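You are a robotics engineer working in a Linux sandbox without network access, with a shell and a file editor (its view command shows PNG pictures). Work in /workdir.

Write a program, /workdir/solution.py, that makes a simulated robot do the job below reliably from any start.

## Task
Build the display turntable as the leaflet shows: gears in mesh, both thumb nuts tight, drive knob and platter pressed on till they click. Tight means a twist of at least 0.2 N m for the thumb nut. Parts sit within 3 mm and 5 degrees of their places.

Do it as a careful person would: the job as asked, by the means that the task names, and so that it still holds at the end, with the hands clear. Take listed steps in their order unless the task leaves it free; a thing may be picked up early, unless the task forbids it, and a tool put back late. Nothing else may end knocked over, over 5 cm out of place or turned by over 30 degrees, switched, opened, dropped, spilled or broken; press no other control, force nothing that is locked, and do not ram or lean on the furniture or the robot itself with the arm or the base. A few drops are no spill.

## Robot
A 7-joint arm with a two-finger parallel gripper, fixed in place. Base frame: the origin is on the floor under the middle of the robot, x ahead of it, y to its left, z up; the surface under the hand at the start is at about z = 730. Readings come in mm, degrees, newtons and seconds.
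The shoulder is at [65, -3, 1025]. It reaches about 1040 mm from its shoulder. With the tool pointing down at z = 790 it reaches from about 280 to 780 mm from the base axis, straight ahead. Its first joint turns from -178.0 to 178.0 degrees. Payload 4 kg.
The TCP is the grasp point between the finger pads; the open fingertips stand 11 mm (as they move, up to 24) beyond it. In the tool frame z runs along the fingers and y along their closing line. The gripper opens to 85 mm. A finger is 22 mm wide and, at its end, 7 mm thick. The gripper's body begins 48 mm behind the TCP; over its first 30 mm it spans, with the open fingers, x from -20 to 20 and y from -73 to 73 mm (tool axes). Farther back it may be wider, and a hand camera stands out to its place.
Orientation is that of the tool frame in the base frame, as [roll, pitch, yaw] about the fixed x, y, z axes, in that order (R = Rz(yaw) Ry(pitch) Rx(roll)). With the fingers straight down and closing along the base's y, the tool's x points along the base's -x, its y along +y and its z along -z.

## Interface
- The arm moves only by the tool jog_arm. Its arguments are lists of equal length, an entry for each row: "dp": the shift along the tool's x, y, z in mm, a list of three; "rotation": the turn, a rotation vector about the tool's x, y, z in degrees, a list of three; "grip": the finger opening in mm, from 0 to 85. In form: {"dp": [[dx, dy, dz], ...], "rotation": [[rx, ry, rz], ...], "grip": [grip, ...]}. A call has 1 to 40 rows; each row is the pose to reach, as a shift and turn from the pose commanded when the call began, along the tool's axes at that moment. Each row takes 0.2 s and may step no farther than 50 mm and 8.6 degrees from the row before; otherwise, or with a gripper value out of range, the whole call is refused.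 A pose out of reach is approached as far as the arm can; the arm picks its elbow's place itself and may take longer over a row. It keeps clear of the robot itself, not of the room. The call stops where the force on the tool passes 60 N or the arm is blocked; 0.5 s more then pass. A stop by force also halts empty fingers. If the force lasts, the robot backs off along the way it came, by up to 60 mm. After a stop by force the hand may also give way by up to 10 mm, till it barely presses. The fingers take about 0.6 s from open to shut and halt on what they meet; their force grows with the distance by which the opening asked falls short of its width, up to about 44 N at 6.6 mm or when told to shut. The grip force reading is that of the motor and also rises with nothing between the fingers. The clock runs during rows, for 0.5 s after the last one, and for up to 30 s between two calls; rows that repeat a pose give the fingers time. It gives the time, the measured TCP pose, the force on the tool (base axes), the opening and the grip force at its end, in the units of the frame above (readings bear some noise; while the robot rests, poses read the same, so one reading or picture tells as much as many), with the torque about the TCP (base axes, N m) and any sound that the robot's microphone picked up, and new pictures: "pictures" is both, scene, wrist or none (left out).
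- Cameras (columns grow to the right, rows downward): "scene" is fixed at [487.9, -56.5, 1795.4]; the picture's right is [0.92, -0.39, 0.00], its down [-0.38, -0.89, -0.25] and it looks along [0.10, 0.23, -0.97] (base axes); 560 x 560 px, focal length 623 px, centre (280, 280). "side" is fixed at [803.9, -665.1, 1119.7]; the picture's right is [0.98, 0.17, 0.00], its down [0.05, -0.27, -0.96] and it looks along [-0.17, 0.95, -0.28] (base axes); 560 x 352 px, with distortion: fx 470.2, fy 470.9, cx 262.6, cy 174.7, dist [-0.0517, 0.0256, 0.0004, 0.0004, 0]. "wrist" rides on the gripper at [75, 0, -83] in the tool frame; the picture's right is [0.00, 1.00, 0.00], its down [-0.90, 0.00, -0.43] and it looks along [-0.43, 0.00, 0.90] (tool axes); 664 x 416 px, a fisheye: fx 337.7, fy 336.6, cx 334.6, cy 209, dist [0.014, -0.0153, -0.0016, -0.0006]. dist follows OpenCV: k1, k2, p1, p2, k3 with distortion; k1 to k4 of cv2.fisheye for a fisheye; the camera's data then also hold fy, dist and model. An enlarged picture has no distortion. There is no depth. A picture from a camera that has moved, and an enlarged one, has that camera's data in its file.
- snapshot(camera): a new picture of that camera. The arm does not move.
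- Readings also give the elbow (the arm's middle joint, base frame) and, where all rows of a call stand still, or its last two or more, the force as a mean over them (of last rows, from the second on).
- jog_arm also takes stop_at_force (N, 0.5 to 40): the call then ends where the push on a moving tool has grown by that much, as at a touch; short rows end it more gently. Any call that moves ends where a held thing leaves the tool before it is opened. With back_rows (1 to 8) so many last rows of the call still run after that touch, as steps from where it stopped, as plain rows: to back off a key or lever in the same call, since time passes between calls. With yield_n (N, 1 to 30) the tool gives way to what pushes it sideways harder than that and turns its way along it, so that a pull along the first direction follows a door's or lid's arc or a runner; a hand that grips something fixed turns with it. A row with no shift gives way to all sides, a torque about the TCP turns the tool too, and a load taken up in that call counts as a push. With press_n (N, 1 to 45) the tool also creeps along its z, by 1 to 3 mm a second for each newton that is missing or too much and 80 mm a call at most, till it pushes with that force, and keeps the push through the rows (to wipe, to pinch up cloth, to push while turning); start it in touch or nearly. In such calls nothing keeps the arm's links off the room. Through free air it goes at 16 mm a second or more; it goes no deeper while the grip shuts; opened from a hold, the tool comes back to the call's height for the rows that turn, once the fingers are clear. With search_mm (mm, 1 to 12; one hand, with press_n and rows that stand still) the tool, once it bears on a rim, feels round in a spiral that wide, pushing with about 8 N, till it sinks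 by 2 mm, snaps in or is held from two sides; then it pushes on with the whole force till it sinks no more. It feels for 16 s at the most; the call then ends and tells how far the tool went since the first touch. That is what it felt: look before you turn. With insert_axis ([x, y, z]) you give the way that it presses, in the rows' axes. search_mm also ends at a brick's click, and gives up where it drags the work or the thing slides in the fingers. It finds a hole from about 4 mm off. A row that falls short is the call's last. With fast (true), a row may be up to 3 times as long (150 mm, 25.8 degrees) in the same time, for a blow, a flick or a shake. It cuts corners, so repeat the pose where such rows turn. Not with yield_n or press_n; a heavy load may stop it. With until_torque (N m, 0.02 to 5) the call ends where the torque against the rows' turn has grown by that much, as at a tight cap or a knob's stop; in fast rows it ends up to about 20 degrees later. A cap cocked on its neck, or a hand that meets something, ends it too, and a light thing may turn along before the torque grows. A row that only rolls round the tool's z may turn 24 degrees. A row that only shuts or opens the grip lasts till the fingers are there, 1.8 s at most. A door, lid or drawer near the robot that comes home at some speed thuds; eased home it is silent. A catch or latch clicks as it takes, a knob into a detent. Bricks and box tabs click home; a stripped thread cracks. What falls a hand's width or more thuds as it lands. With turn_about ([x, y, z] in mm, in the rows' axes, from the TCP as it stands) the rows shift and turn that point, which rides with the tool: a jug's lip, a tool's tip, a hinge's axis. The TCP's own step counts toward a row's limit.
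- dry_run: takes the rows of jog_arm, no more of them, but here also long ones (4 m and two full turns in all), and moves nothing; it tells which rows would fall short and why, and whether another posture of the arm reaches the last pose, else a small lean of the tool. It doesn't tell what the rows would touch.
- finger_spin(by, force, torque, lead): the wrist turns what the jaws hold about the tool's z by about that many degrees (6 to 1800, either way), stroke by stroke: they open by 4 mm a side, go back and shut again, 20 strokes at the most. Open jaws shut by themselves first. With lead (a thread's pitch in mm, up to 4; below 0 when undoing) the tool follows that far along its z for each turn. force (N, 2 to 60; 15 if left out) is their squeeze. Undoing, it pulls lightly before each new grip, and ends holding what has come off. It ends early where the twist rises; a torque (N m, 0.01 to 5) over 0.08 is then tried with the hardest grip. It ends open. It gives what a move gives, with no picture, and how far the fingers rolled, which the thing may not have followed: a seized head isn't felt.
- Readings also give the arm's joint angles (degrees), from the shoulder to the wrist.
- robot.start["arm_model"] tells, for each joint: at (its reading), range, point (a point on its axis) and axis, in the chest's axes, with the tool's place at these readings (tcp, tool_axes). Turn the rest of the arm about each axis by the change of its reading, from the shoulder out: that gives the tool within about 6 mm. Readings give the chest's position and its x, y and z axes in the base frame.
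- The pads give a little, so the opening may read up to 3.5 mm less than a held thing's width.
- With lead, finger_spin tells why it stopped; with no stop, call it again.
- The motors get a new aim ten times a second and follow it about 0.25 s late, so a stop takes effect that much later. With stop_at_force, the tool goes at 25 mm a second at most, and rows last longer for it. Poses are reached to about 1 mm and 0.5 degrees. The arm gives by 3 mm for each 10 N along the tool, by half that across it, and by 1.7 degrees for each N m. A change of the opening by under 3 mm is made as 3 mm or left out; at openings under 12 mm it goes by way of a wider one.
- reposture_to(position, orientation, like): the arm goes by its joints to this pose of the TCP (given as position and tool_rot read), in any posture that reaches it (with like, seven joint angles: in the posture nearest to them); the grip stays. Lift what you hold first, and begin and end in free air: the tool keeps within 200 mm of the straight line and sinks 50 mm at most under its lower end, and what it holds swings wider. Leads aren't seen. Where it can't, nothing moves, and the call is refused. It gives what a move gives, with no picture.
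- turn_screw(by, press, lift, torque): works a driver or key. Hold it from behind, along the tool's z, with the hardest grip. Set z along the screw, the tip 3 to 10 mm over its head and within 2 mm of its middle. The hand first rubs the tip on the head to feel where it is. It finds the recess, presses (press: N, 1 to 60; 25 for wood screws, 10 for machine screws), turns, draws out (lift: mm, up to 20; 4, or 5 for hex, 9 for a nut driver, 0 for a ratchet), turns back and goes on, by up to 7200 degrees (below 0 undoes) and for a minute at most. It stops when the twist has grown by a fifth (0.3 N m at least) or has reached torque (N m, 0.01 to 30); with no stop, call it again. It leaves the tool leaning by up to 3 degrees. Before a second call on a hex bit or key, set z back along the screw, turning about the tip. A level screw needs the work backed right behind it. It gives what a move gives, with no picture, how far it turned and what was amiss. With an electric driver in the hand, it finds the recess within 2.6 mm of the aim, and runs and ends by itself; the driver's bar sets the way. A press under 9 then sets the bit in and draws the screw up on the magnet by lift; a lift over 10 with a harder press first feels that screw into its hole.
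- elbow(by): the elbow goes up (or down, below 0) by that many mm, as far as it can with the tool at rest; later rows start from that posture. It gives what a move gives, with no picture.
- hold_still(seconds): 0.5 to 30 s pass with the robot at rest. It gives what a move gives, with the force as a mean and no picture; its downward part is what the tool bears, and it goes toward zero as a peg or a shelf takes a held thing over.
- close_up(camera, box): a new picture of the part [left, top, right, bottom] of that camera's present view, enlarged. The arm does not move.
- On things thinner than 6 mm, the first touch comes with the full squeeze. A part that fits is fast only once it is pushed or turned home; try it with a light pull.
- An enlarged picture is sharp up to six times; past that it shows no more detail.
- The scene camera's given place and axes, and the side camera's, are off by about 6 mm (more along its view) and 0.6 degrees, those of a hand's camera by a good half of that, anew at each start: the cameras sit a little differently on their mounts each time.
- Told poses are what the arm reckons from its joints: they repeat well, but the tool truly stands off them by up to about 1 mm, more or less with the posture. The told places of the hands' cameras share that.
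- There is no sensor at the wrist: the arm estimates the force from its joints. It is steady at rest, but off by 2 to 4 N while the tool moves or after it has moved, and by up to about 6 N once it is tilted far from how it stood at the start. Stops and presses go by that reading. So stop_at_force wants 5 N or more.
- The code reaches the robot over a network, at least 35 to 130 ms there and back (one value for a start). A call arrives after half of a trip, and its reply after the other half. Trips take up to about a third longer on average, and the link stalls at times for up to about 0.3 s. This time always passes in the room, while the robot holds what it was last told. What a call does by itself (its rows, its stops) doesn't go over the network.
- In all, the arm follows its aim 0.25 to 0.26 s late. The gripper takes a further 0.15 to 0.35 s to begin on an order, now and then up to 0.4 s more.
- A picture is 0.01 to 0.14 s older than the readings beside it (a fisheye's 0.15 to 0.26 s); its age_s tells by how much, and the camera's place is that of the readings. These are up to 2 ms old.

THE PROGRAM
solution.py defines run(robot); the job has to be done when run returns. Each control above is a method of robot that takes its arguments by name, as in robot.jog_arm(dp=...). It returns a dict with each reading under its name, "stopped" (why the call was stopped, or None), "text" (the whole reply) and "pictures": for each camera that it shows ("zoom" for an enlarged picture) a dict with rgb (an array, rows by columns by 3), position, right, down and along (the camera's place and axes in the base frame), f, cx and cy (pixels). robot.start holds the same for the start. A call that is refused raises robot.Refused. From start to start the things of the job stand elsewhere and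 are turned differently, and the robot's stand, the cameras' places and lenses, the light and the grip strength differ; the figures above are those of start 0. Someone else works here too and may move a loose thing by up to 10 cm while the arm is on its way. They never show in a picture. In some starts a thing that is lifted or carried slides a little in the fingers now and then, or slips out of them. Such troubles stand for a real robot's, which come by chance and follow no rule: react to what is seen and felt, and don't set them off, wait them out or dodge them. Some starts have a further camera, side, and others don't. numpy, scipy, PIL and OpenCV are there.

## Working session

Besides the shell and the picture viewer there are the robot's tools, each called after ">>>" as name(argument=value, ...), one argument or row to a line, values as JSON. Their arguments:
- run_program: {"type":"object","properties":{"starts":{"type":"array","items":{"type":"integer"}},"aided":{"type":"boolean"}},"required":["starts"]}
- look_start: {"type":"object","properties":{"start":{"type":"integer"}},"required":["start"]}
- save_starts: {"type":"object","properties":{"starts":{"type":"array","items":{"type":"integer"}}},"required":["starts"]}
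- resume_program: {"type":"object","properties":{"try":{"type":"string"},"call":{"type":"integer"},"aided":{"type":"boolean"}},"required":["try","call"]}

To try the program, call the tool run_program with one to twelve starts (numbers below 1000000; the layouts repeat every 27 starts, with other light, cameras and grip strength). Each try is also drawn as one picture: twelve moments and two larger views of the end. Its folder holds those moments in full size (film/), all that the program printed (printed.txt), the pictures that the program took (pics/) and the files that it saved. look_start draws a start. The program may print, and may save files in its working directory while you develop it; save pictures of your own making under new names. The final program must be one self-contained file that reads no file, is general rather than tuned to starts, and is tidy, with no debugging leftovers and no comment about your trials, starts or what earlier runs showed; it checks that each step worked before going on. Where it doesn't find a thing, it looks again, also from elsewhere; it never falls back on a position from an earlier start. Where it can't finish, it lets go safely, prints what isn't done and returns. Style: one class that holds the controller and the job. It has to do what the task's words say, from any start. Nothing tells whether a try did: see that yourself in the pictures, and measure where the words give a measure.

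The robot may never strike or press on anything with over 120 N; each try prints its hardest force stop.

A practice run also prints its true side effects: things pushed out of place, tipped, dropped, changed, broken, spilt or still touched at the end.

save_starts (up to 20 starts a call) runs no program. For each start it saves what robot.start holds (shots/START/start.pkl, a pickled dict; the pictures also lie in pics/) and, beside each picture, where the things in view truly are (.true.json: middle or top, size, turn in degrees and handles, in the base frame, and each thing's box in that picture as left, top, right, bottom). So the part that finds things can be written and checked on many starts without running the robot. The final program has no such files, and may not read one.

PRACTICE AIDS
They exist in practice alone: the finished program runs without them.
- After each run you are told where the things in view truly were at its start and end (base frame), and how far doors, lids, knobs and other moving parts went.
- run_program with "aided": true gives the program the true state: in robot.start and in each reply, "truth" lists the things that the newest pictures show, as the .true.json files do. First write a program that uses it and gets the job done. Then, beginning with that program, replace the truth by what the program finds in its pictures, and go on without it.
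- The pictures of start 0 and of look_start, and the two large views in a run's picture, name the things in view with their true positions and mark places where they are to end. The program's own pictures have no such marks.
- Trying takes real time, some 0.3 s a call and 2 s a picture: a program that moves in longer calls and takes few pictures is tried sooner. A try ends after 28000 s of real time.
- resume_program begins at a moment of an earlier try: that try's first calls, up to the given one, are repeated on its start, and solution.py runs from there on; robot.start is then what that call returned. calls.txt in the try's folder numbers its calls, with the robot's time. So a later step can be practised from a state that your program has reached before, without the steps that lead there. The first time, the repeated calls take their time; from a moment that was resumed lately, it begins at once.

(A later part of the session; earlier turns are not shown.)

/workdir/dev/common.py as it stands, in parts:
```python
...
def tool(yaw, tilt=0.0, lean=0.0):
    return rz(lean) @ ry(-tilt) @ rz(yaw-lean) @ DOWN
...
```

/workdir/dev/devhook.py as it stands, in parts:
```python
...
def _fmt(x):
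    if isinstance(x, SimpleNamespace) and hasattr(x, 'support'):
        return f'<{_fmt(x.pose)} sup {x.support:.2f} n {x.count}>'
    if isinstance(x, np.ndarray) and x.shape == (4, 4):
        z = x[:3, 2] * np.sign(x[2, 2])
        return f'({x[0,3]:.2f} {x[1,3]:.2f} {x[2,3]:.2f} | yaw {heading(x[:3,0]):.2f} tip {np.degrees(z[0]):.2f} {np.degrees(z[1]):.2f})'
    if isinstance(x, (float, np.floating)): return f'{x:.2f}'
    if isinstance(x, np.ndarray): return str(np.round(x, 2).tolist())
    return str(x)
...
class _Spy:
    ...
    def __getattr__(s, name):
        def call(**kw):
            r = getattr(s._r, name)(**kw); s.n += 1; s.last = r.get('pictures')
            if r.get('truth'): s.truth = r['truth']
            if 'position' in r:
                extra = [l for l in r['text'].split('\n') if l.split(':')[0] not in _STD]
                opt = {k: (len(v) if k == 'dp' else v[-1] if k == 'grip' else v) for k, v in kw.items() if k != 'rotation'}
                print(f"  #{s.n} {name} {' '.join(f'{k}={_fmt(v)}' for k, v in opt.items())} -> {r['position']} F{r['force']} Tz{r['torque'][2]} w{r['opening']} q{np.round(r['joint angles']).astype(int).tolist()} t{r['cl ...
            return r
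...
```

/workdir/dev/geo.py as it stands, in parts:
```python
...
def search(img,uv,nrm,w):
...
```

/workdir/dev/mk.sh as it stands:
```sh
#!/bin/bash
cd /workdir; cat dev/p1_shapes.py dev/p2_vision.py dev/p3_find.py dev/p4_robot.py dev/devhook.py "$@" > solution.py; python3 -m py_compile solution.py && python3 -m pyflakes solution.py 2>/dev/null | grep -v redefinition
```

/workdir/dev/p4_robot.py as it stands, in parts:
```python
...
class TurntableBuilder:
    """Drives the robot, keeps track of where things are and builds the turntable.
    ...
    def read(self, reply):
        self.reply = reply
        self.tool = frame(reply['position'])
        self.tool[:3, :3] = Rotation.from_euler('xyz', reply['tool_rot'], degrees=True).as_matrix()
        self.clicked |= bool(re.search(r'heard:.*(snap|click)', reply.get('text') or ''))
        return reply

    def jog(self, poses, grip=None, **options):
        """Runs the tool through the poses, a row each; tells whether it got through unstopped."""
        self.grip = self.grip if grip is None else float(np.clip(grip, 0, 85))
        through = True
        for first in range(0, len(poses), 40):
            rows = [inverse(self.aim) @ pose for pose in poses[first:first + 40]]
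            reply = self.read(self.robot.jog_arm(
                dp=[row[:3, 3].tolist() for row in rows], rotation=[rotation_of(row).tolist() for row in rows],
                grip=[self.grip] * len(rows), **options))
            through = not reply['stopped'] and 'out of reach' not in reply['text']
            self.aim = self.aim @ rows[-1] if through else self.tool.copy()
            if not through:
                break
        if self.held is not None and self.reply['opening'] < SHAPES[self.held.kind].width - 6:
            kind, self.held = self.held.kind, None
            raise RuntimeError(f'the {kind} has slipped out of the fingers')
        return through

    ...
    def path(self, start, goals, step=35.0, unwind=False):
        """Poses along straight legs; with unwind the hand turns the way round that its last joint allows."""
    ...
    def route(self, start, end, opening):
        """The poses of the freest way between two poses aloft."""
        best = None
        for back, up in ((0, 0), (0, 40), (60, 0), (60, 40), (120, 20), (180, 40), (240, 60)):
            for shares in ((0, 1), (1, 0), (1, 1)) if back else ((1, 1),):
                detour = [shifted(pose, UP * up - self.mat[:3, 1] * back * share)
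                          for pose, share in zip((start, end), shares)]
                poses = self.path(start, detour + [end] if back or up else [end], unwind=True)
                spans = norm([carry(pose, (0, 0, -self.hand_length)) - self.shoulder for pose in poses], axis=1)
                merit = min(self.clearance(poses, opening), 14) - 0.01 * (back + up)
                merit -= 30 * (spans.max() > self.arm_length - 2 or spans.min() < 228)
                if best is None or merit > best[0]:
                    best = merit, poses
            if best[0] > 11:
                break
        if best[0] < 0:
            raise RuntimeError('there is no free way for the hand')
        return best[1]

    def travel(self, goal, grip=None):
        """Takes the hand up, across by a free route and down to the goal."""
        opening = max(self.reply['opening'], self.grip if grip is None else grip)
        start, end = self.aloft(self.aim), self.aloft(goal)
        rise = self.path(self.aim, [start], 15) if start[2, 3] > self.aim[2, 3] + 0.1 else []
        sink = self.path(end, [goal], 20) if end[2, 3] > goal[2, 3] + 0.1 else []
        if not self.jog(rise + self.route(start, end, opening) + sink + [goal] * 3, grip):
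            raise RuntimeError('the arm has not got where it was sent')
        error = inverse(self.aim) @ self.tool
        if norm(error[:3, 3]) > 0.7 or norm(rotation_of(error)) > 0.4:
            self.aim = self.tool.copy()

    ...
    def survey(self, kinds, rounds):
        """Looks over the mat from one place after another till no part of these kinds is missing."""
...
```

```bash
cd /workdir; sed -n 1,175p runs/011_start2/printed.txt | cut -c1-210 | sed 's/\.[0-9]\{6,\}//g' | sed -n 22,175p
```

```text
[22] part bridge bar <(408.40 158.36 732.89 | yaw -44.97 tip 0.00 0.00) sup 1.00 n 184> [224, 165, 105] 1.00
[22] candidate yellow gear <(299.65 156.34 732.65 | yaw -44.60 tip 0.00 0.00) sup 0.81 n 133> 0.74
[23] part yellow gear <(299.69 155.84 732.73 | yaw -44.60 tip 0.00 0.00) sup 0.93 n 133> [254, 247, 146] 0.91
[23] candidate red gear <(280.85 261.75 732.65 | yaw -44.60 tip 0.00 0.00) sup 0.85 n 171> 0.91
[24] part red gear <(280.84 261.62 732.74 | yaw -44.60 tip 0.00 0.00) sup 0.95 n 171> [218, 106, 90] 1.00
[24] candidate thumb nut <(512.38 38.81 732.55 | yaw -44.60 tip 0.00 0.00) sup 0.93 n 107> 0.93
[25] part thumb nut <(512.63 38.79 732.62 | yaw -44.60 tip 0.00 0.00) sup 0.94 n 107> [253, 210, 83] 0.94
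  #26 jog_arm dp=10 grip=85.00 -> [242.0, 342.0, 913.1] F[2.1, -0.6, -0.4] Tz-0.15 w85.0 q[39, 23, -30, 108, 14, 53, -14] t44.4 
[27] candidate white gear <(278.78 421.96 732.88 | yaw -44.60 tip 0.00 0.00) sup 0.64 n 193> 0.99
[28] part white gear <(278.57 421.96 732.82 | yaw -44.60 tip 0.00 0.00) sup 0.94 n 193> [254, 253, 234] 1.00
[28] candidate spacer <(210.36 360.40 732.44 | yaw -44.60 tip 0.00 0.00) sup 0.95 n 111> 0.95
[29] part spacer <(210.28 360.29 732.47 | yaw -44.60 tip 0.00 0.00) sup 0.98 n 111> [128.0, 118, 110] 0.98
  #30 jog_arm dp=16 grip=85.00 -> [563.1, 30.8, 912.4] F[-0.3, -0.9, -1.1] Tz-0.11 w85.0 q[-1, 34, -8, 86, 5, 61, -4] t52.0 
[31] candidate drive knob <(584.31 -0.51 732.75 | yaw -44.60 tip 0.00 0.00) sup 0.91 n 153> 0.91
[32] part drive knob <(584.15 -0.82 732.64 | yaw -44.60 tip 0.00 0.00) sup 0.90 n 153> [112, 135, 192] 0.90
[32] candidate thumb nut <(617.93 -94.71 732.50 | yaw -44.60 tip 0.00 0.00) sup 0.95 n 107> 0.95
[33] part thumb nut <(617.68 -96.06 730.45 | yaw -44.60 tip 0.00 0.00) sup 0.98 n 107> [252, 251, 192] 0.98
  #34 jog_arm dp=19 grip=85.00 -> [347.2, 534.3, 912.7] F[0.1, 0.3, -0.5] Tz-0.04 w85.0 q[52, 49, -22, 60, 18, 75, -10] t58.7 
[35] candidate spacer <(381.60 563.93 732.48 | yaw -44.60 tip 0.00 0.00) sup 0.93 n 110> 0.93
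[36] part spacer <(381.75 563.93 732.46 | yaw -44.60 tip 0.00 0.00) sup 0.99 n 110> [79, 73, 66] 0.99
  #37 jog_arm dp=23 grip=85.00 -> [722.2, 130.7, 906.1] F[1.5, -0.7, -0.2] Tz0.01 w85.0 q[6, 50, -11, 56, 9, 64, -5] t65.2 
[38] candidate platter <(693.43 59.37 732.60 | yaw -44.60 tip 0.00 0.00) sup 0.65 n 321> 0.65
[39] part platter <(692.99 58.33 732.40 | yaw -44.60 tip 0.00 0.00) sup 0.87 n 318> [103, 94, 86] 0.87
[39] candidate model mount <(754.34 155.81 732.40 | yaw -44.60 tip 0.00 0.00) sup 0.91 n 145> 0.91
[40] part model mount <(754.27 155.45 732.43 | yaw -44.60 tip 0.00 0.00) sup 0.93 n 145> [184, 166, 151] 0.93
[40] plan white gear (278.57 421.96 732.82 | yaw -42.27 tip 0.00 0.00) 62.61 0 46.15 34
  #41 jog_arm dp=19 grip=34.00 -> [279.9, 424.2, 844.3] F[2.2, -0.8, 0.2] Tz0.08 w34.3 q[48, 38, -23, 96, 19, 50, -17] t70.6 
[42] part white gear <(278.33 422.16 732.79 | yaw -42.27 tip 0.00 0.00) sup 0.86 n 187> [253, 253, 252] 1.00
  #44 jog_arm dp=3 grip=34.00 -> [277.8, 422.6, 798.9] F[0.7, -0.6, -1.0] Tz0.06 w34.3 q[49, 42, -22, 99, 21, 43, -18] t77.2 
  #45 jog_arm dp=10 grip=34.00 stop_at_force=9 -> [278.4, 422.3, 767.1] F[1.4, -0.8, 0.6] Tz0.14 w34.3 q[50, 46, -20, 100, 23, 39, -19] t79.8 
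  #46 jog_arm dp=3 grip=0.00 -> [278.7, 422.3, 767.2] F[1.5, -1.0, 0.6] Tz0.14 w17.8 q[50, 46, -20, 100, 23, 39, -19] t81.3 
  #47 jog_arm dp=9 grip=0.00 -> [278.9, 422.8, 847.6] F[1.0, 0.2, 0.1] Tz0.08 w17.8 q[46, 38, -25, 96, 20, 50, -17] t83.7 
[48] held white gear <(278.08 422.55 812.84 | yaw -42.33 tip -0.05 -0.09) sup 0.79 n 136> (-0.60 -0.62 34.76 | yaw 105.33 tip 0.10 -0.00) (-0.23 0.00 34.41 | yaw 105.33 tip 0.10 -0.00)
  #49 jog_arm dp=12 grip=0.00 -> [437.5, 178.6, 845.0] F[0.6, 0.3, -1.9] Tz0.07 w17.8 q[10, 32, -22, 108, 17, 43, 7] t86.9 
[50] held white gear <(436.73 178.17 810.23 | yaw -57.63 tip 0.07 0.07) sup 0.83 n 135> (-0.71 -0.28 34.77 | yaw 105.33 tip 0.10 -0.00) (-0.60 -0.62 34.76 | yaw 105.33 tip 0.10 -0.00)
[51] base <(450.94 238.37 732.55 | yaw -42.53 tip 0.00 0.00) sup 0.98 n 251>
  #52 jog_arm dp=3 grip=0.00 -> [473.2, 220.1, 837.6] F[1.6, -1.1, -0.7] Tz-0.06 w17.8 q[14, 38, -21, 99, 17, 47, 5] t88.5 
  #53 jog_arm dp=7 grip=0.00 -> [473.0, 219.5, 803.4] F[0.6, 0.5, -2.3] Tz0.09 w17.8 q[15, 41, -19, 100, 19, 42, 4] t90.4 
[54] held white gear <(472.16 219.08 769.26 | yaw -57.63 tip -0.21 -0.08) sup 0.87 n 135> (-0.94 -0.40 34.14 | yaw 105.33 tip 0.10 -0.00) (-0.71 -0.28 34.77 | yaw 105.33 tip 0.10 -0.00)
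[54] hover (28.68 0.13 36.71 | yaw -15.10 tip -0.10 -0.20)
  #55 jog_arm dp=3 grip=0.00 -> [473.0, 219.5, 803.5] F[0.7, 0.5, -2.2] Tz0.11 w17.8 q[15, 41, -19, 100, 19, 42, 4] t91.7 
  #56 jog_arm dp=19 grip=0.00 stop_at_force=9 -> [472.9, 219.1, 780.5] F[-0.6, -1.0, -0.2] Tz0.04 w17.8 q[16, 43, -18, 101, 20, 39, 3] t96.1 ["stopped in row 19: the force on the tool changed by as much as was 
[56] down (28.87 -0.24 13.81 | yaw -15.10 tip -0.10 -0.20)
  #57 jog_arm dp=2 grip=0.00 -> [472.9, 219.1, 780.5] F[-0.3, -0.6, -0.1] Tz0.03 w17.8 q[16, 43, -18, 101, 20, 39, 3] t97.0 
  #58 jog_arm dp=3 grip=27.00 -> [472.9, 219.1, 780.6] F[0.0, -0.2, -0.2] Tz0.04 w26.9 q[16, 43, -18, 101, 20, 39, 3] t98.6 
  #59 jog_arm dp=4 grip=27.00 -> [473.0, 219.0, 834.3] F[1.0, -1.5, -0.6] Tz0.06 w26.9 q[15, 38, -20, 99, 17, 46, 5] t100.0 
  #60 jog_arm dp=5 grip=27.00 -> [441.5, 185.8, 834.2] F[1.6, -0.3, -0.9] Tz0.07 w26.9 q[12, 34, -20, 107, 17, 42, 6] t101.6 
[61] part white gear <(472.60 219.20 746.79 | yaw -42.53 tip 0.00 0.00) sup 0.83 n 189> [253, 253, 242] 1.00
[61] plan yellow gear (299.69 155.84 732.73 | yaw -37.81 tip 0.00 0.00) 33.02 0 46.05 34
  #62 jog_arm dp=8 grip=34.00 -> [300.3, 155.8, 847.5] F[0.1, 0.7, -1.5] Tz0.04 w33.9 q[18, 19, -19, 131, 12, 32, -12] t104.0 
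[63] part yellow gear <(299.59 155.66 732.68 | yaw -37.81 tip 0.00 0.00) sup 0.94 n 133> [253, 208, 97] 0.92
  #65 jog_arm dp=3 grip=34.00 -> [298.4, 155.4, 798.4] F[0.2, 0.3, -1.2] Tz0.05 w33.9 q[22, 26, -13, 135, 17, 21, -18] t110.7 
  #66 jog_arm dp=10 grip=34.00 stop_at_force=9 -> [298.8, 156.2, 766.6] F[0.7, -0.2, -1.7] Tz0.1 w33.9 q[27, 32, -8, 136, 20, 13, -20] t113.2 
  #67 jog_arm dp=3 grip=0.00 -> [298.9, 156.2, 766.8] F[0.8, 0.1, -1.1] Tz0.08 w17.8 q[27, 32, -8, 136, 20, 13, -20] t115.0 
  #68 jog_arm dp=9 grip=0.00 -> [298.7, 156.1, 846.7] F[1.0, -2.5, -1.6] Tz-0.05 w17.8 q[18, 19, -19, 131, 11, 32, -12] t117.4 
[69] held yellow gear <(298.58 156.30 812.71 | yaw -37.66 tip 0.00 -0.00) sup 0.97 n 68> (0.18 -0.24 33.99 | yaw 70.66 tip 0.30 -0.00) (0.47 0.00 34.11 | yaw 70.66 tip 0.30 -0.00)
  #70 jog_arm dp=12 grip=0.00 -> [385.9, 278.7, 843.5] F[0.5, -0.3, -0.9] Tz-0.04 w17.8 q[39, 31, -1, 106, 0, 43, -68] t120.5 
[71] held yellow gear <(385.44 279.43 809.49 | yaw -98.06 tip 0.31 -0.05) sup 0.99 n 68> (-0.39 -0.50 34.01 | yaw 70.66 tip 0.30 -0.00) (0.18 -0.24 33.99 | yaw 70.66 tip 0.30 -0.00)
[72] base <(451.27 238.47 732.55 | yaw -42.44 tip 0.00 0.00) sup 0.91 n 325>
[72] mate -1.79 0.60
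  #73 jog_arm dp=3 grip=0.00 -> [435.6, 252.1, 836.7] F[0.6, 0.5, -0.2] Tz0.04 w17.8 q[32, 34, -2, 102, 1, 44, -56] t121.9 
  #74 jog_arm dp=7 grip=0.00 -> [435.6, 252.4, 803.0] F[1.2, -0.6, -0.4] Tz0.14 w17.8 q[31, 38, -3, 104, 2, 39, -58] t123.9 
[75] held yellow gear <(435.19 252.92 769.07 | yaw -92.26 tip 0.09 -0.04) sup 0.94 n 67> (-0.33 -0.34 33.93 | yaw 70.66 tip 0.30 -0.00) (-0.39 -0.50 34.01 | yaw 70.66 tip 0.30 -0.00)
[75] hover (-21.62 -0.18 36.53 | yaw -49.82 tip 0.09 0.04)
  #76 jog_arm dp=3 grip=0.00 -> [435.5, 252.4, 803.0] F[1.3, -0.7, -0.4] Tz0.14 w17.8 q[31, 38, -3, 104, 2, 39, -58] t125.2 
  #77 jog_arm dp=19 grip=0.00 stop_at_force=9 -> [435.6, 252.2, 780.4] F[-0.2, -0.8, 3.8] Tz0.24 w17.8 q[32, 40, -3, 104, 3, 36, -58] t129.5 
[77] down (-21.46 -0.39 13.93 | yaw -49.82 tip 0.06 0.13)
  #78 jog_arm dp=2 grip=0.00 -> [435.6, 252.2, 780.5] F[0.7, -0.3, -0.5] Tz0.27 w17.8 q[32, 40, -3, 104, 3, 36, -58] t130.5 
  #79 jog_arm dp=3 grip=27.00 -> [435.6, 252.2, 780.5] F[1.0, -0.1, -0.4] Tz0.26 w26.9 q[32, 40, -3, 104, 3, 36, -58] t132.1 
  #80 jog_arm dp=4 grip=27.00 -> [434.7, 252.0, 835.4] F[0.1, -0.6, -1.1] Tz-0.15 w26.9 q[31, 34, -3, 102, 2, 44, -57] t133.6 
  #81 jog_arm dp=13 grip=27.00 -> [404.6, 219.5, 834.8] F[0.7, -1.2, -0.8] Tz0.03 w26.9 q[17, 32, -22, 110, 18, 41, -2] t136.7 
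[82] part yellow gear <(435.19 252.94 746.67 | yaw -42.44 tip 0.00 0.00) sup 0.97 n 133> [250, 198, 92] 1.00
[82] plan red gear (280.84 261.62 732.74 | yaw -39.83 tip 0.00 0.00) 49.82 0 20.96 34
  #83 jog_arm dp=7 grip=34.00 -> [280.7, 261.6, 847.2] F[0.6, 0.2, -0.9] Tz0.02 w33.6 q[32, 25, -23, 122, 16, 36, -17] t139.0 
[84] part red gear <(280.52 261.40 732.89 | yaw -39.83 tip 0.00 0.00) sup 0.89 n 171> [158, 67, 56] 1.00
  #86 jog_arm dp=3 grip=34.00 -> [280.1, 261.3, 798.8] F[1.9, -0.2, -1.1] Tz0.01 w33.6 q[36, 31, -19, 124, 21, 27, -21] t144.6 
  #87 jog_arm dp=10 grip=34.00 stop_at_force=9 -> [280.3, 261.6, 767.3] F[1.4, -0.2, 0.1] Tz0.15 w33.6 q[39, 35, -14, 126, 24, 21, -23] t147.1 
  #88 jog_arm dp=3 grip=0.00 -> [280.2, 261.6, 767.2] F[1.2, -0.3, 0.3] Tz0.1 w17.5 q[39, 35, -14, 126, 24, 21, -23] t148.7 
  #89 jog_arm dp=9 grip=0.00 -> [280.3, 261.2, 846.8] F[0.4, -1.2, -0.8] Tz0.0 w17.5 q[31, 25, -25, 122, 17, 37, -18] t151.1 
[90] held red gear <(279.78 261.15 812.53 | yaw -39.70 tip -0.00 0.00) sup 0.90 n 120> (-0.37 -0.42 34.27 | yaw 89.50 tip 0.00 -0.10) (0.05 0.00 34.31 | yaw 89.50 tip 0.00 -0.10)
  #91 jog_arm dp=15 grip=0.00 -> [360.6, 301.5, 845.2] F[0.4, 0.1, -0.2] Tz0.05 w17.5 q[44, 31, -2, 107, 2, 42, -74] t154.8 
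[92] held red gear <(360.16 301.96 810.58 | yaw -116.90 tip -0.05 -0.09) sup 0.84 n 121> (-0.60 -0.21 34.62 | yaw 89.50 tip 0.00 -0.10) (-0.37 -0.42 34.27 | yaw 89.50 tip 0.00 -0.10)
[93] base <(451.20 238.10 732.55 | yaw -42.41 tip 0.00 0.00) sup 0.98 n 317>
[93] mate -2.66 0.52
  #94 jog_arm dp=3 grip=0.00 -> [409.2, 275.8, 837.5] F[0.6, 0.2, -2.4] Tz-0.12 w17.5 q[36, 34, -4, 103, 3, 44, -62] t156.2 
  #95 jog_arm dp=7 grip=0.00 -> [410.0, 276.2, 803.5] F[0.7, -0.4, -1.0] Tz0.16 w17.5 q[36, 37, -3, 105, 3, 38, -62] t158.2 
[96] held red gear <(408.90 276.78 769.09 | yaw -110.70 tip 0.13 0.06) sup 0.88 n 121> (-1.18 -0.27 34.42 | yaw 89.50 tip 0.00 -0.10) (-0.60 -0.21 34.62 | yaw 89.50 tip 0.00 -0.10)
[96] hover (-57.32 0.03 36.54 | yaw -68.29 tip 0.06 0.13)
  #97 jog_arm dp=3 grip=0.00 -> [410.2, 275.4, 803.5] F[0.4, 0.2, -0.9] Tz0.13 w17.5 q[36, 37, -3, 105, 3, 38, -62] t159.5 
  #98 jog_arm dp=19 grip=0.00 stop_at_force=9 -> [409.6, 275.9, 780.9] F[-0.7, 1.4, 4.6] Tz0.04 w17.5 q[36, 40, -3, 106, 3, 35, -62] t163.9 
[98] down (-57.41 -0.46 13.94 | yaw -68.29 tip 0.06 0.13)
  #99 jog_arm dp=2 grip=0.00 -> [409.6, 275.9, 780.9] F[1.1, 0.6, 0.4] Tz0.04 w17.5 q[36, 40, -3, 106, 3, 35, -62] t164.8 
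  #100 jog_arm dp=3 grip=27.00 -> [409.6, 275.9, 780.9] F[1.1, -0.1, -0.1] Tz0.06 w27.6 q[36, 40, -3, 106, 3, 35, -62] t166.4 
  #101 jog_arm dp=4 grip=27.00 -> [409.2, 275.8, 835.1] F[0.5, -1.7, -1.8] Tz-0.12 w27.6 q[36, 34, -3, 104, 3, 43, -62] t167.8 
  #102 jog_arm dp=13 grip=27.00 -> [378.6, 243.7, 834.6] F[1.1, -0.8, -0.6] Tz-0.09 w27.6 q[21, 32, -23, 112, 19, 40, -8] t170.9 
[103] part red gear <(408.86 276.83 746.76 | yaw -42.41 tip 0.00 0.00) sup 0.93 n 181> [196, 102, 88] 0.95
[103] plan spacer (210.28 360.29 732.47 | yaw -44.60 tip 0.00 0.00) 67.35 0 39.79 34
  #104 jog_arm dp=9 grip=34.00 -> [209.9, 360.5, 840.7] F[0.4, -0.5, -1.9] Tz-0.03 w34.3 q[48, 31, -28, 113, 22, 41, -22] t173.6 
[105] part spacer <(209.78 360.11 732.44 | yaw -44.60 tip 0.00 0.00) sup 0.99 n 111> [62, 57, 52.25] 0.99
  #107 jog_arm dp=3 grip=34.00 -> [210.3, 359.9, 792.6] F[1.0, -0.6, -0.3] Tz0.24 w34.3 q[50, 36, -24, 116, 26, 33, -24] t178.8 
  #108 jog_arm dp=10 grip=34.00 stop_at_force=9 -> [209.7, 360.2, 760.7] F[0.9, -0.5, -0.4] Tz-0.04 w34.3 q[53, 40, -20, 117, 29, 28, -27] t181.4 
  #109 jog_arm dp=3 grip=0.00 -> [209.7, 360.2, 760.8] F[0.9, -0.5, -0.3] Tz-0.02 w17.1 q[53, 40, -20, 117, 29, 28, -27] t183.1 
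  #110 jog_arm dp=9 grip=0.00 -> [210.0, 360.2, 840.6] F[1.2, 0.5, 0.4] Tz0.04 w17.1 q[47, 31, -28, 113, 21, 41, -20] t185.5 
[111] held spacer <(209.42 359.17 812.83 | yaw -44.50 tip 0.22 0.02) sup 0.97 n 67> (-1.17 0.05 27.77 | yaw 112.11 tip -0.10 0.20) (-0.10 0.00 28.36 | yaw 112.11 tip -0.10 0.20)
  #112 jog_arm dp=13 grip=0.00 -> [322.4, 305.5, 837.5] F[0.4, -0.4, 0.2] Tz0.13 w17.1 q[40, 30, -12, 112, 8, 39, -54] t188.8 
[113] held spacer <(320.91 306.06 809.83 | yaw -108.90 tip 0.40 -0.08) sup 0.91 n 68> (-1.31 -0.50 27.68 | yaw 112.11 tip -0.10 0.20) (-1.17 0.05 27.77 | yaw 112.11 tip -0.10 0.20)
[114] base <(451.05 238.06 732.55 | yaw -42.41 tip 0.00 0.00) sup 0.88 n 410>
  #115 jog_arm dp=3 grip=0.00 -> [375.8, 306.6, 829.9] F[-0.6, 0.1, -0.8] Tz0.02 w17.1 q[36, 34, -11, 105, 9, 41, -50] t190.3 
  #116 jog_arm dp=4 grip=0.00 -> [375.6, 306.5, 824.2] F[0.4, -0.5, -0.2] Tz0.1 w17.1 q[37, 35, -10, 106, 9, 40, -50] t191.7 
[117] held spacer <(374.70 307.27 796.58 | yaw -109.90 tip -0.09 -0.30) sup 0.93 n 70> (-0.97 -0.56 27.62 | yaw 112.11 tip -0.10 0.20) (-1.31 -0.50 27.68 | yaw 112.11 tip -0.10 0.20)
[117] hover (-103.05 -0.39 64.04 | yaw -67.50 tip 0.14 -0.28)
  #118 jog_arm dp=3 grip=0.00 -> [375.5, 306.4, 823.2] F[0.7, -0.2, -0.5] Tz0.12 w17.1 q[37, 35, -10, 106, 9, 40, -50] t193.0 
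  #119 jog_arm dp=38 grip=0.00 stop_at_force=9 -> [375.9, 307.0, 772.1] F[0.2, -0.2, 3.6] Tz0.05 w17.1 q[38, 40, -8, 108, 10, 32, -51] t201.1 
[119] down (-103.17 0.18 11.94 | yaw -67.50 tip 0.14 -0.28)
  #120 jog_arm dp=2 grip=0.00 -> [375.9, 307.0, 772.2] F[1.1, 0.5, -1.4] Tz0.07 w17.1 q[38, 40, -8, 108, 10, 32, -51] t202.1 
  #121 jog_arm dp=3 grip=27.00 -> [375.9, 307.0, 772.2] F[1.1, 0.6, -1.5] Tz0.06 w26.9 q[38, 40, -8, 108, 10, 32, -51] t203.7 
  #122 jog_arm dp=5 grip=27.00 -> [375.3, 306.2, 835.3] F[0.7, -1.3, -1.0] Tz-0.15 w26.9 q[37, 33, -10, 105, 8, 42, -50] t205.2 
  #123 jog_arm dp=10 grip=27.00 -> [344.2, 274.2, 834.4] F[1.2, -0.2, -1.3] Tz-0.03 w26.9 q[28, 31, -22, 113, 18, 39, -14] t207.9 
[124] part spacer <(375.18 307.68 744.54 | yaw -42.41 tip 0.00 0.00) sup 0.93 n 95> [85, 78, 73] 0.93
[124] plan spacer (381.75 563.93 732.46 | yaw -44.60 tip 0.00 0.00) 90.28 0 18.66 34
  #125 jog_arm dp=16 grip=34.00 -> [380.8, 563.5, 840.7] F[0.9, -0.1, -2.5] Tz0.12 w33.9 q[49, 60, -30, 51, 27, 74, 17] t212.0 
[126] part spacer <(381.49 564.01 732.56 | yaw -44.60 tip 0.00 0.00) sup 0.96 n 111> [84, 77, 71] 0.96
  #128 jog_arm dp=3 grip=34.00 -> [382.1, 564.8, 792.3] F[1.6, 0.7, 0.5] Tz0.04 w33.9 q[49, 63, -29, 54, 28, 68, 16] t216.4 
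  #129 jog_arm dp=11 grip=34.00 stop_at_force=9 -> [382.3, 564.9, 760.4] F[1.1, 0.2, -0.8] Tz0.15 w33.9 q[50, 66, -28, 55, 29, 65, 15] t219.1 
  #130 jog_arm dp=3 grip=0.00 -> [382.3, 564.9, 760.4] F[1.2, 0.1, -0.6] Tz0.14 w17.8 q[50, 66, -28, 55, 29, 65, 15] t220.7 
  #131 jog_arm dp=9 grip=0.00 -> [382.6, 564.4, 839.8] F[0.8, 0.1, -1.5] Tz-0.06 w17.8 q[49, 61, -31, 52, 28, 74, 16] t223.1 
[132] held spacer <(382.27 563.29 812.71 | yaw -44.60 tip -0.22 -0.14) sup 0.93 n 68> (-1.11 -0.43 27.08 | yaw 135.01 tip 0.13 0.02) (-0.89 0.00 27.84 | yaw 135.01 tip -0.00 -0.20)
  #133 jog_arm dp=19 grip=0.00 -> [429.5, 287.4, 837.8] F[1.2, -0.8, -0.8] Tz0.13 w0.0 q[19, 39, -28, 99, 23, 48, 7] t225.6 ['stopped in row 10: the held thing left the tool; the commanded pose is now the measu
the spacer has slipped out of the fingers; trying again
  #134 jog_arm dp=3 grip=0.00 -> [429.7, 287.1, 838.3] F[0.6, -0.4, -0.3] Tz0.06 w0.0 q[19, 39, -28, 99, 23, 48, 7] t226.8 
  #135 jog_arm dp=8 grip=0.00 -> [496.2, 134.9, 834.8] F[1.4, -0.4, -1.4] Tz-0.06 w0.0 q[1, 37, -24, 101, 20, 46, 13] t228.9 
[136] part spacer <(530.07 165.15 751.52 | yaw -42.41 tip 0.00 0.00) sup 0.38 n 96> [121, 119, 116] 0.38
  #137 jog_arm dp=8 grip=0.00 -> [358.5, 145.7, 912.9] F[1.2, -1.2, -0.5] Tz0.07 w0.0 q[6, 15, -24, 118, 8, 48, -9] t231.4 
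  #139 jog_arm dp=10 grip=0.00 -> [562.9, 31.3, 912.2] F[1.8, 0.8, 1.0] Tz0.07 w0.0 q[-5, 34, -14, 86, 9, 61, -7] t234.7 
[140] candidate spacer <(491.74 131.72 733.28 | yaw -44.47 tip -0.46 5.47) sup 0.64 n 99> 0.64
[141] part spacer <(489.00 132.63 732.55 | yaw -44.47 tip 0.00 0.00) sup 0.35 n 99> [78, 115, 110] 0.00
  #142 jog_arm dp=9 grip=0.00 -> [721.9, 131.6, 907.2] F[0.9, -0.8, -0.4] Tz0.07 w0.0 q[6, 50, -13, 56, 12, 65, -6] t237.7 
  #144 jog_arm dp=18 grip=0.00 -> [243.2, 341.5, 912.0] F[1.7, -0.8, -2.3] Tz0.07 w0.0 q[38, 24, -32, 108, 16, 53, -16] t242.3 
  #146 jog_arm dp=10 grip=0.00 -> [347.0, 534.0, 913.2] F[0.9, -0.2, -2.1] Tz0.09 w0.0 q[50, 49, -26, 60, 20, 75, -12] t245.3 
  #148 jog_arm dp=14 grip=0.00 -> [372.9, 528.1, 864.3] F[1.9, -0.3, 0.2] Tz0.05 w0.0 q[42, 56, -41, 62, 35, 73, 52] t249.2 
  #150 jog_arm dp=10 grip=0.00 -> [267.8, 336.2, 863.2] F[2.7, 0.5, -1.2] Tz0.06 w0.0 q[26, 34, -47, 111, 33, 49, 42] t252.2 
  #152 jog_arm dp=10 grip=0.00 -> [374.1, 125.0, 863.8] F[0.6, 0.3, -0.5] Tz-0.14 w0.0 q[-9, 26, -40, 121, 25, 42, 49] t255.3 
  #154 jog_arm dp=10 grip=0.00 -> [569.5, 7.4, 863.3] F[1.0, -1.0, -1.5] Tz0.0 w0.0 q[-17, 42, -30, 88, 23, 57, 54] t258.5 
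  #156 jog_arm dp=9 grip=0.00 -> [741.6, 109.9, 860.5] F[-0.3, 0.5, -1.8] Tz0.01 w0.0 q[-3, 57, -30, 55, 28, 63, 58] t261.4 
  #158 jog_arm dp=24 grip=0.00 -> [726.6, 136.3, 958.1] F[1.5, -0.7, -0.7] Tz0.1 w0.0 q[11, 49, -2, 49, 2, 73, -71] t267.2 
  #160 jog_arm dp=9 grip=0.00 -> [576.0, 36.0, 961.6] F[1.6, 0.5, -1.3] Tz0.05 w0.0 q[4, 32, 0, 79, 0, 69, -70] t270.0 
  #162 jog_arm dp=10 grip=0.00 -> [368.7, 153.5, 961.7] F[-0.1, 0.6, -2.0] Tz0.02 w0.0 q[16, 11, -12, 111, 3, 58, -73] t273.3 
[163] candidate spacer <(362.53 51.83 732.55 | yaw -44.60 tip 0.00 0.00) sup 0.62 n 111> 0.62
[164] part spacer <(364.56 48.27 732.05 | yaw -44.60 tip -4.93 -5.00) sup 0.29 n 112> [90, 80, 73] 0.29
[164] candidate spacer <(428.44 348.10 732.24 | yaw -44.83 tip 7.11 -0.49) sup 0.64 n 113> 0.64
[165] part spacer <(432.16 345.60 732.52 | yaw -44.83 tip 0.00 0.00) sup 0.36 n 113> [79, 73, 67] 0.36
  #166 jog_arm dp=10 grip=0.00 -> [246.3, 356.4, 962.0] F[1.4, -0.6, -1.6] Tz-0.02 w0.0 q[43, 20, -26, 101, 10, 61, -80] t277.0 
  #168 jog_arm dp=10 grip=0.00 -> [351.6, 547.6, 961.5] F[0.7, -1.5, -0.4] Tz0.15 w0.0 q[54, 49, -22, 50, 16, 84, -78] t280.2 
the spacer is not to be found; trying again
```

View /workdir/runs/011_start2/film.png

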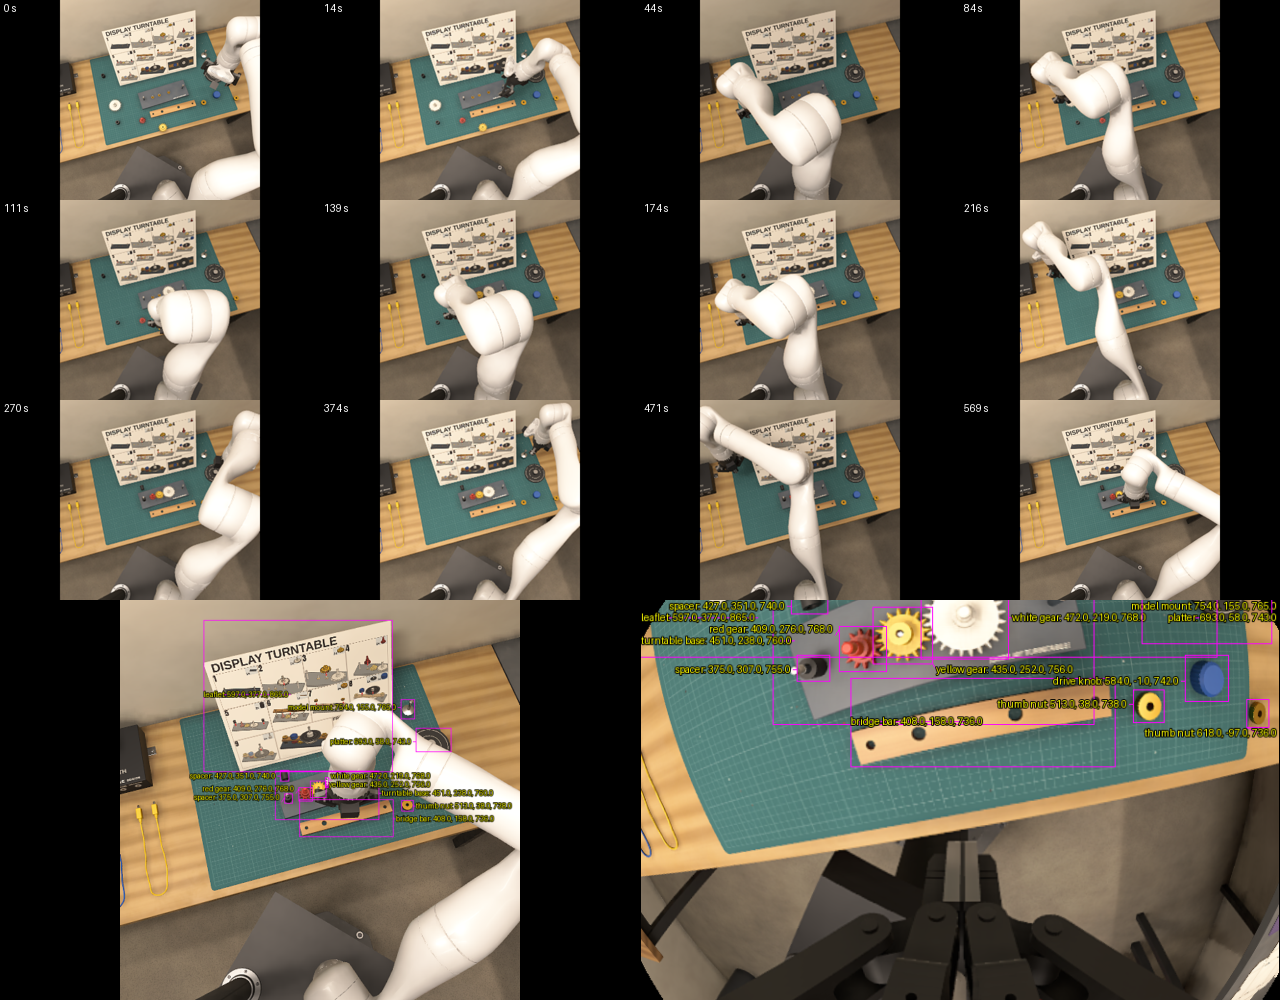

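```bash
cd /workdir; python3 - <<'EOF'
p='/workdir/dev/p4_robot.py'; s=open(p).read()
s=s.replace("""                poses = self.path(start, detour + [end] if back or up else [end], unwind=True)""",
"""                poses = self.path(start, detour + [end] if back or up else [end], 18 if self.held else 35, True)""")
s=s.replace("""        opening = max(self.reply['opening'], self.grip if grip is None else grip)
        start, end""","""        if abs(self.reply['joint angles'][2]) > 35:
            self.read(self.robot.elbow(by=300))
            self.aim = self.tool.copy()
        opening = max(self.reply['opening'], self.grip if grip is None else grip)
        start, end""")
s=s.replace("""            kind, self.held = self.held.kind, None
""","""            kind, self.held, self.grip = self.held.kind, None, 85.0
""")
open(p,'w').write(s)
p='/workdir/dev/devhook.py'; s=open(p).read()
s=s.replace("return str(np.round(x, 2).tolist())","return str(np.round(x.astype(float), 2 if np.abs(x).max() < 30 else 0).tolist())")
s=s.replace("extra = [l for","extra = [l[:70] for")
open(p,'w').write(s)
EOF
cat > dev/e8.py <<'EOF'
_approach = TurntableBuilder.approach
def approach(self, kind):
    if not any(t.kind == kind for t in self.loose):
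        self.survey([kind], 1)
        if not any(t.kind == kind for t in self.loose): raise self.robot.Refused('lost ' + kind)
    return _approach(self, kind)
TurntableBuilder.approach = approach
EOF
cat > dev/show.py <<'EOF'
import sys,re
f=sys.argv[1]; mode=sys.argv[2] if len(sys.argv)>2 else 'brief'
L=open(f'/workdir/runs/{f}/printed.txt').read().split('\n')
if mode=='brief':
    for l in L:
        if (not l.startswith(('  #','[')) or re.search(r'\] (calibrated|twist|put down|down|plan|dropped)|heard|left the tool|out of reach|blocked|passed',l)): print(l[:230])
else:
    a,b=int(mode),int(sys.argv[3])
    for l in L:
        m=re.match(r'\s*[#\[](\d+)',l)
        if m: n=int(m.group(1))
        if 'n' in dir() and a<=n<=b: print(l[:260])
EOF
dev/mk.sh dev/e8.py
```

```text
(no output)
```

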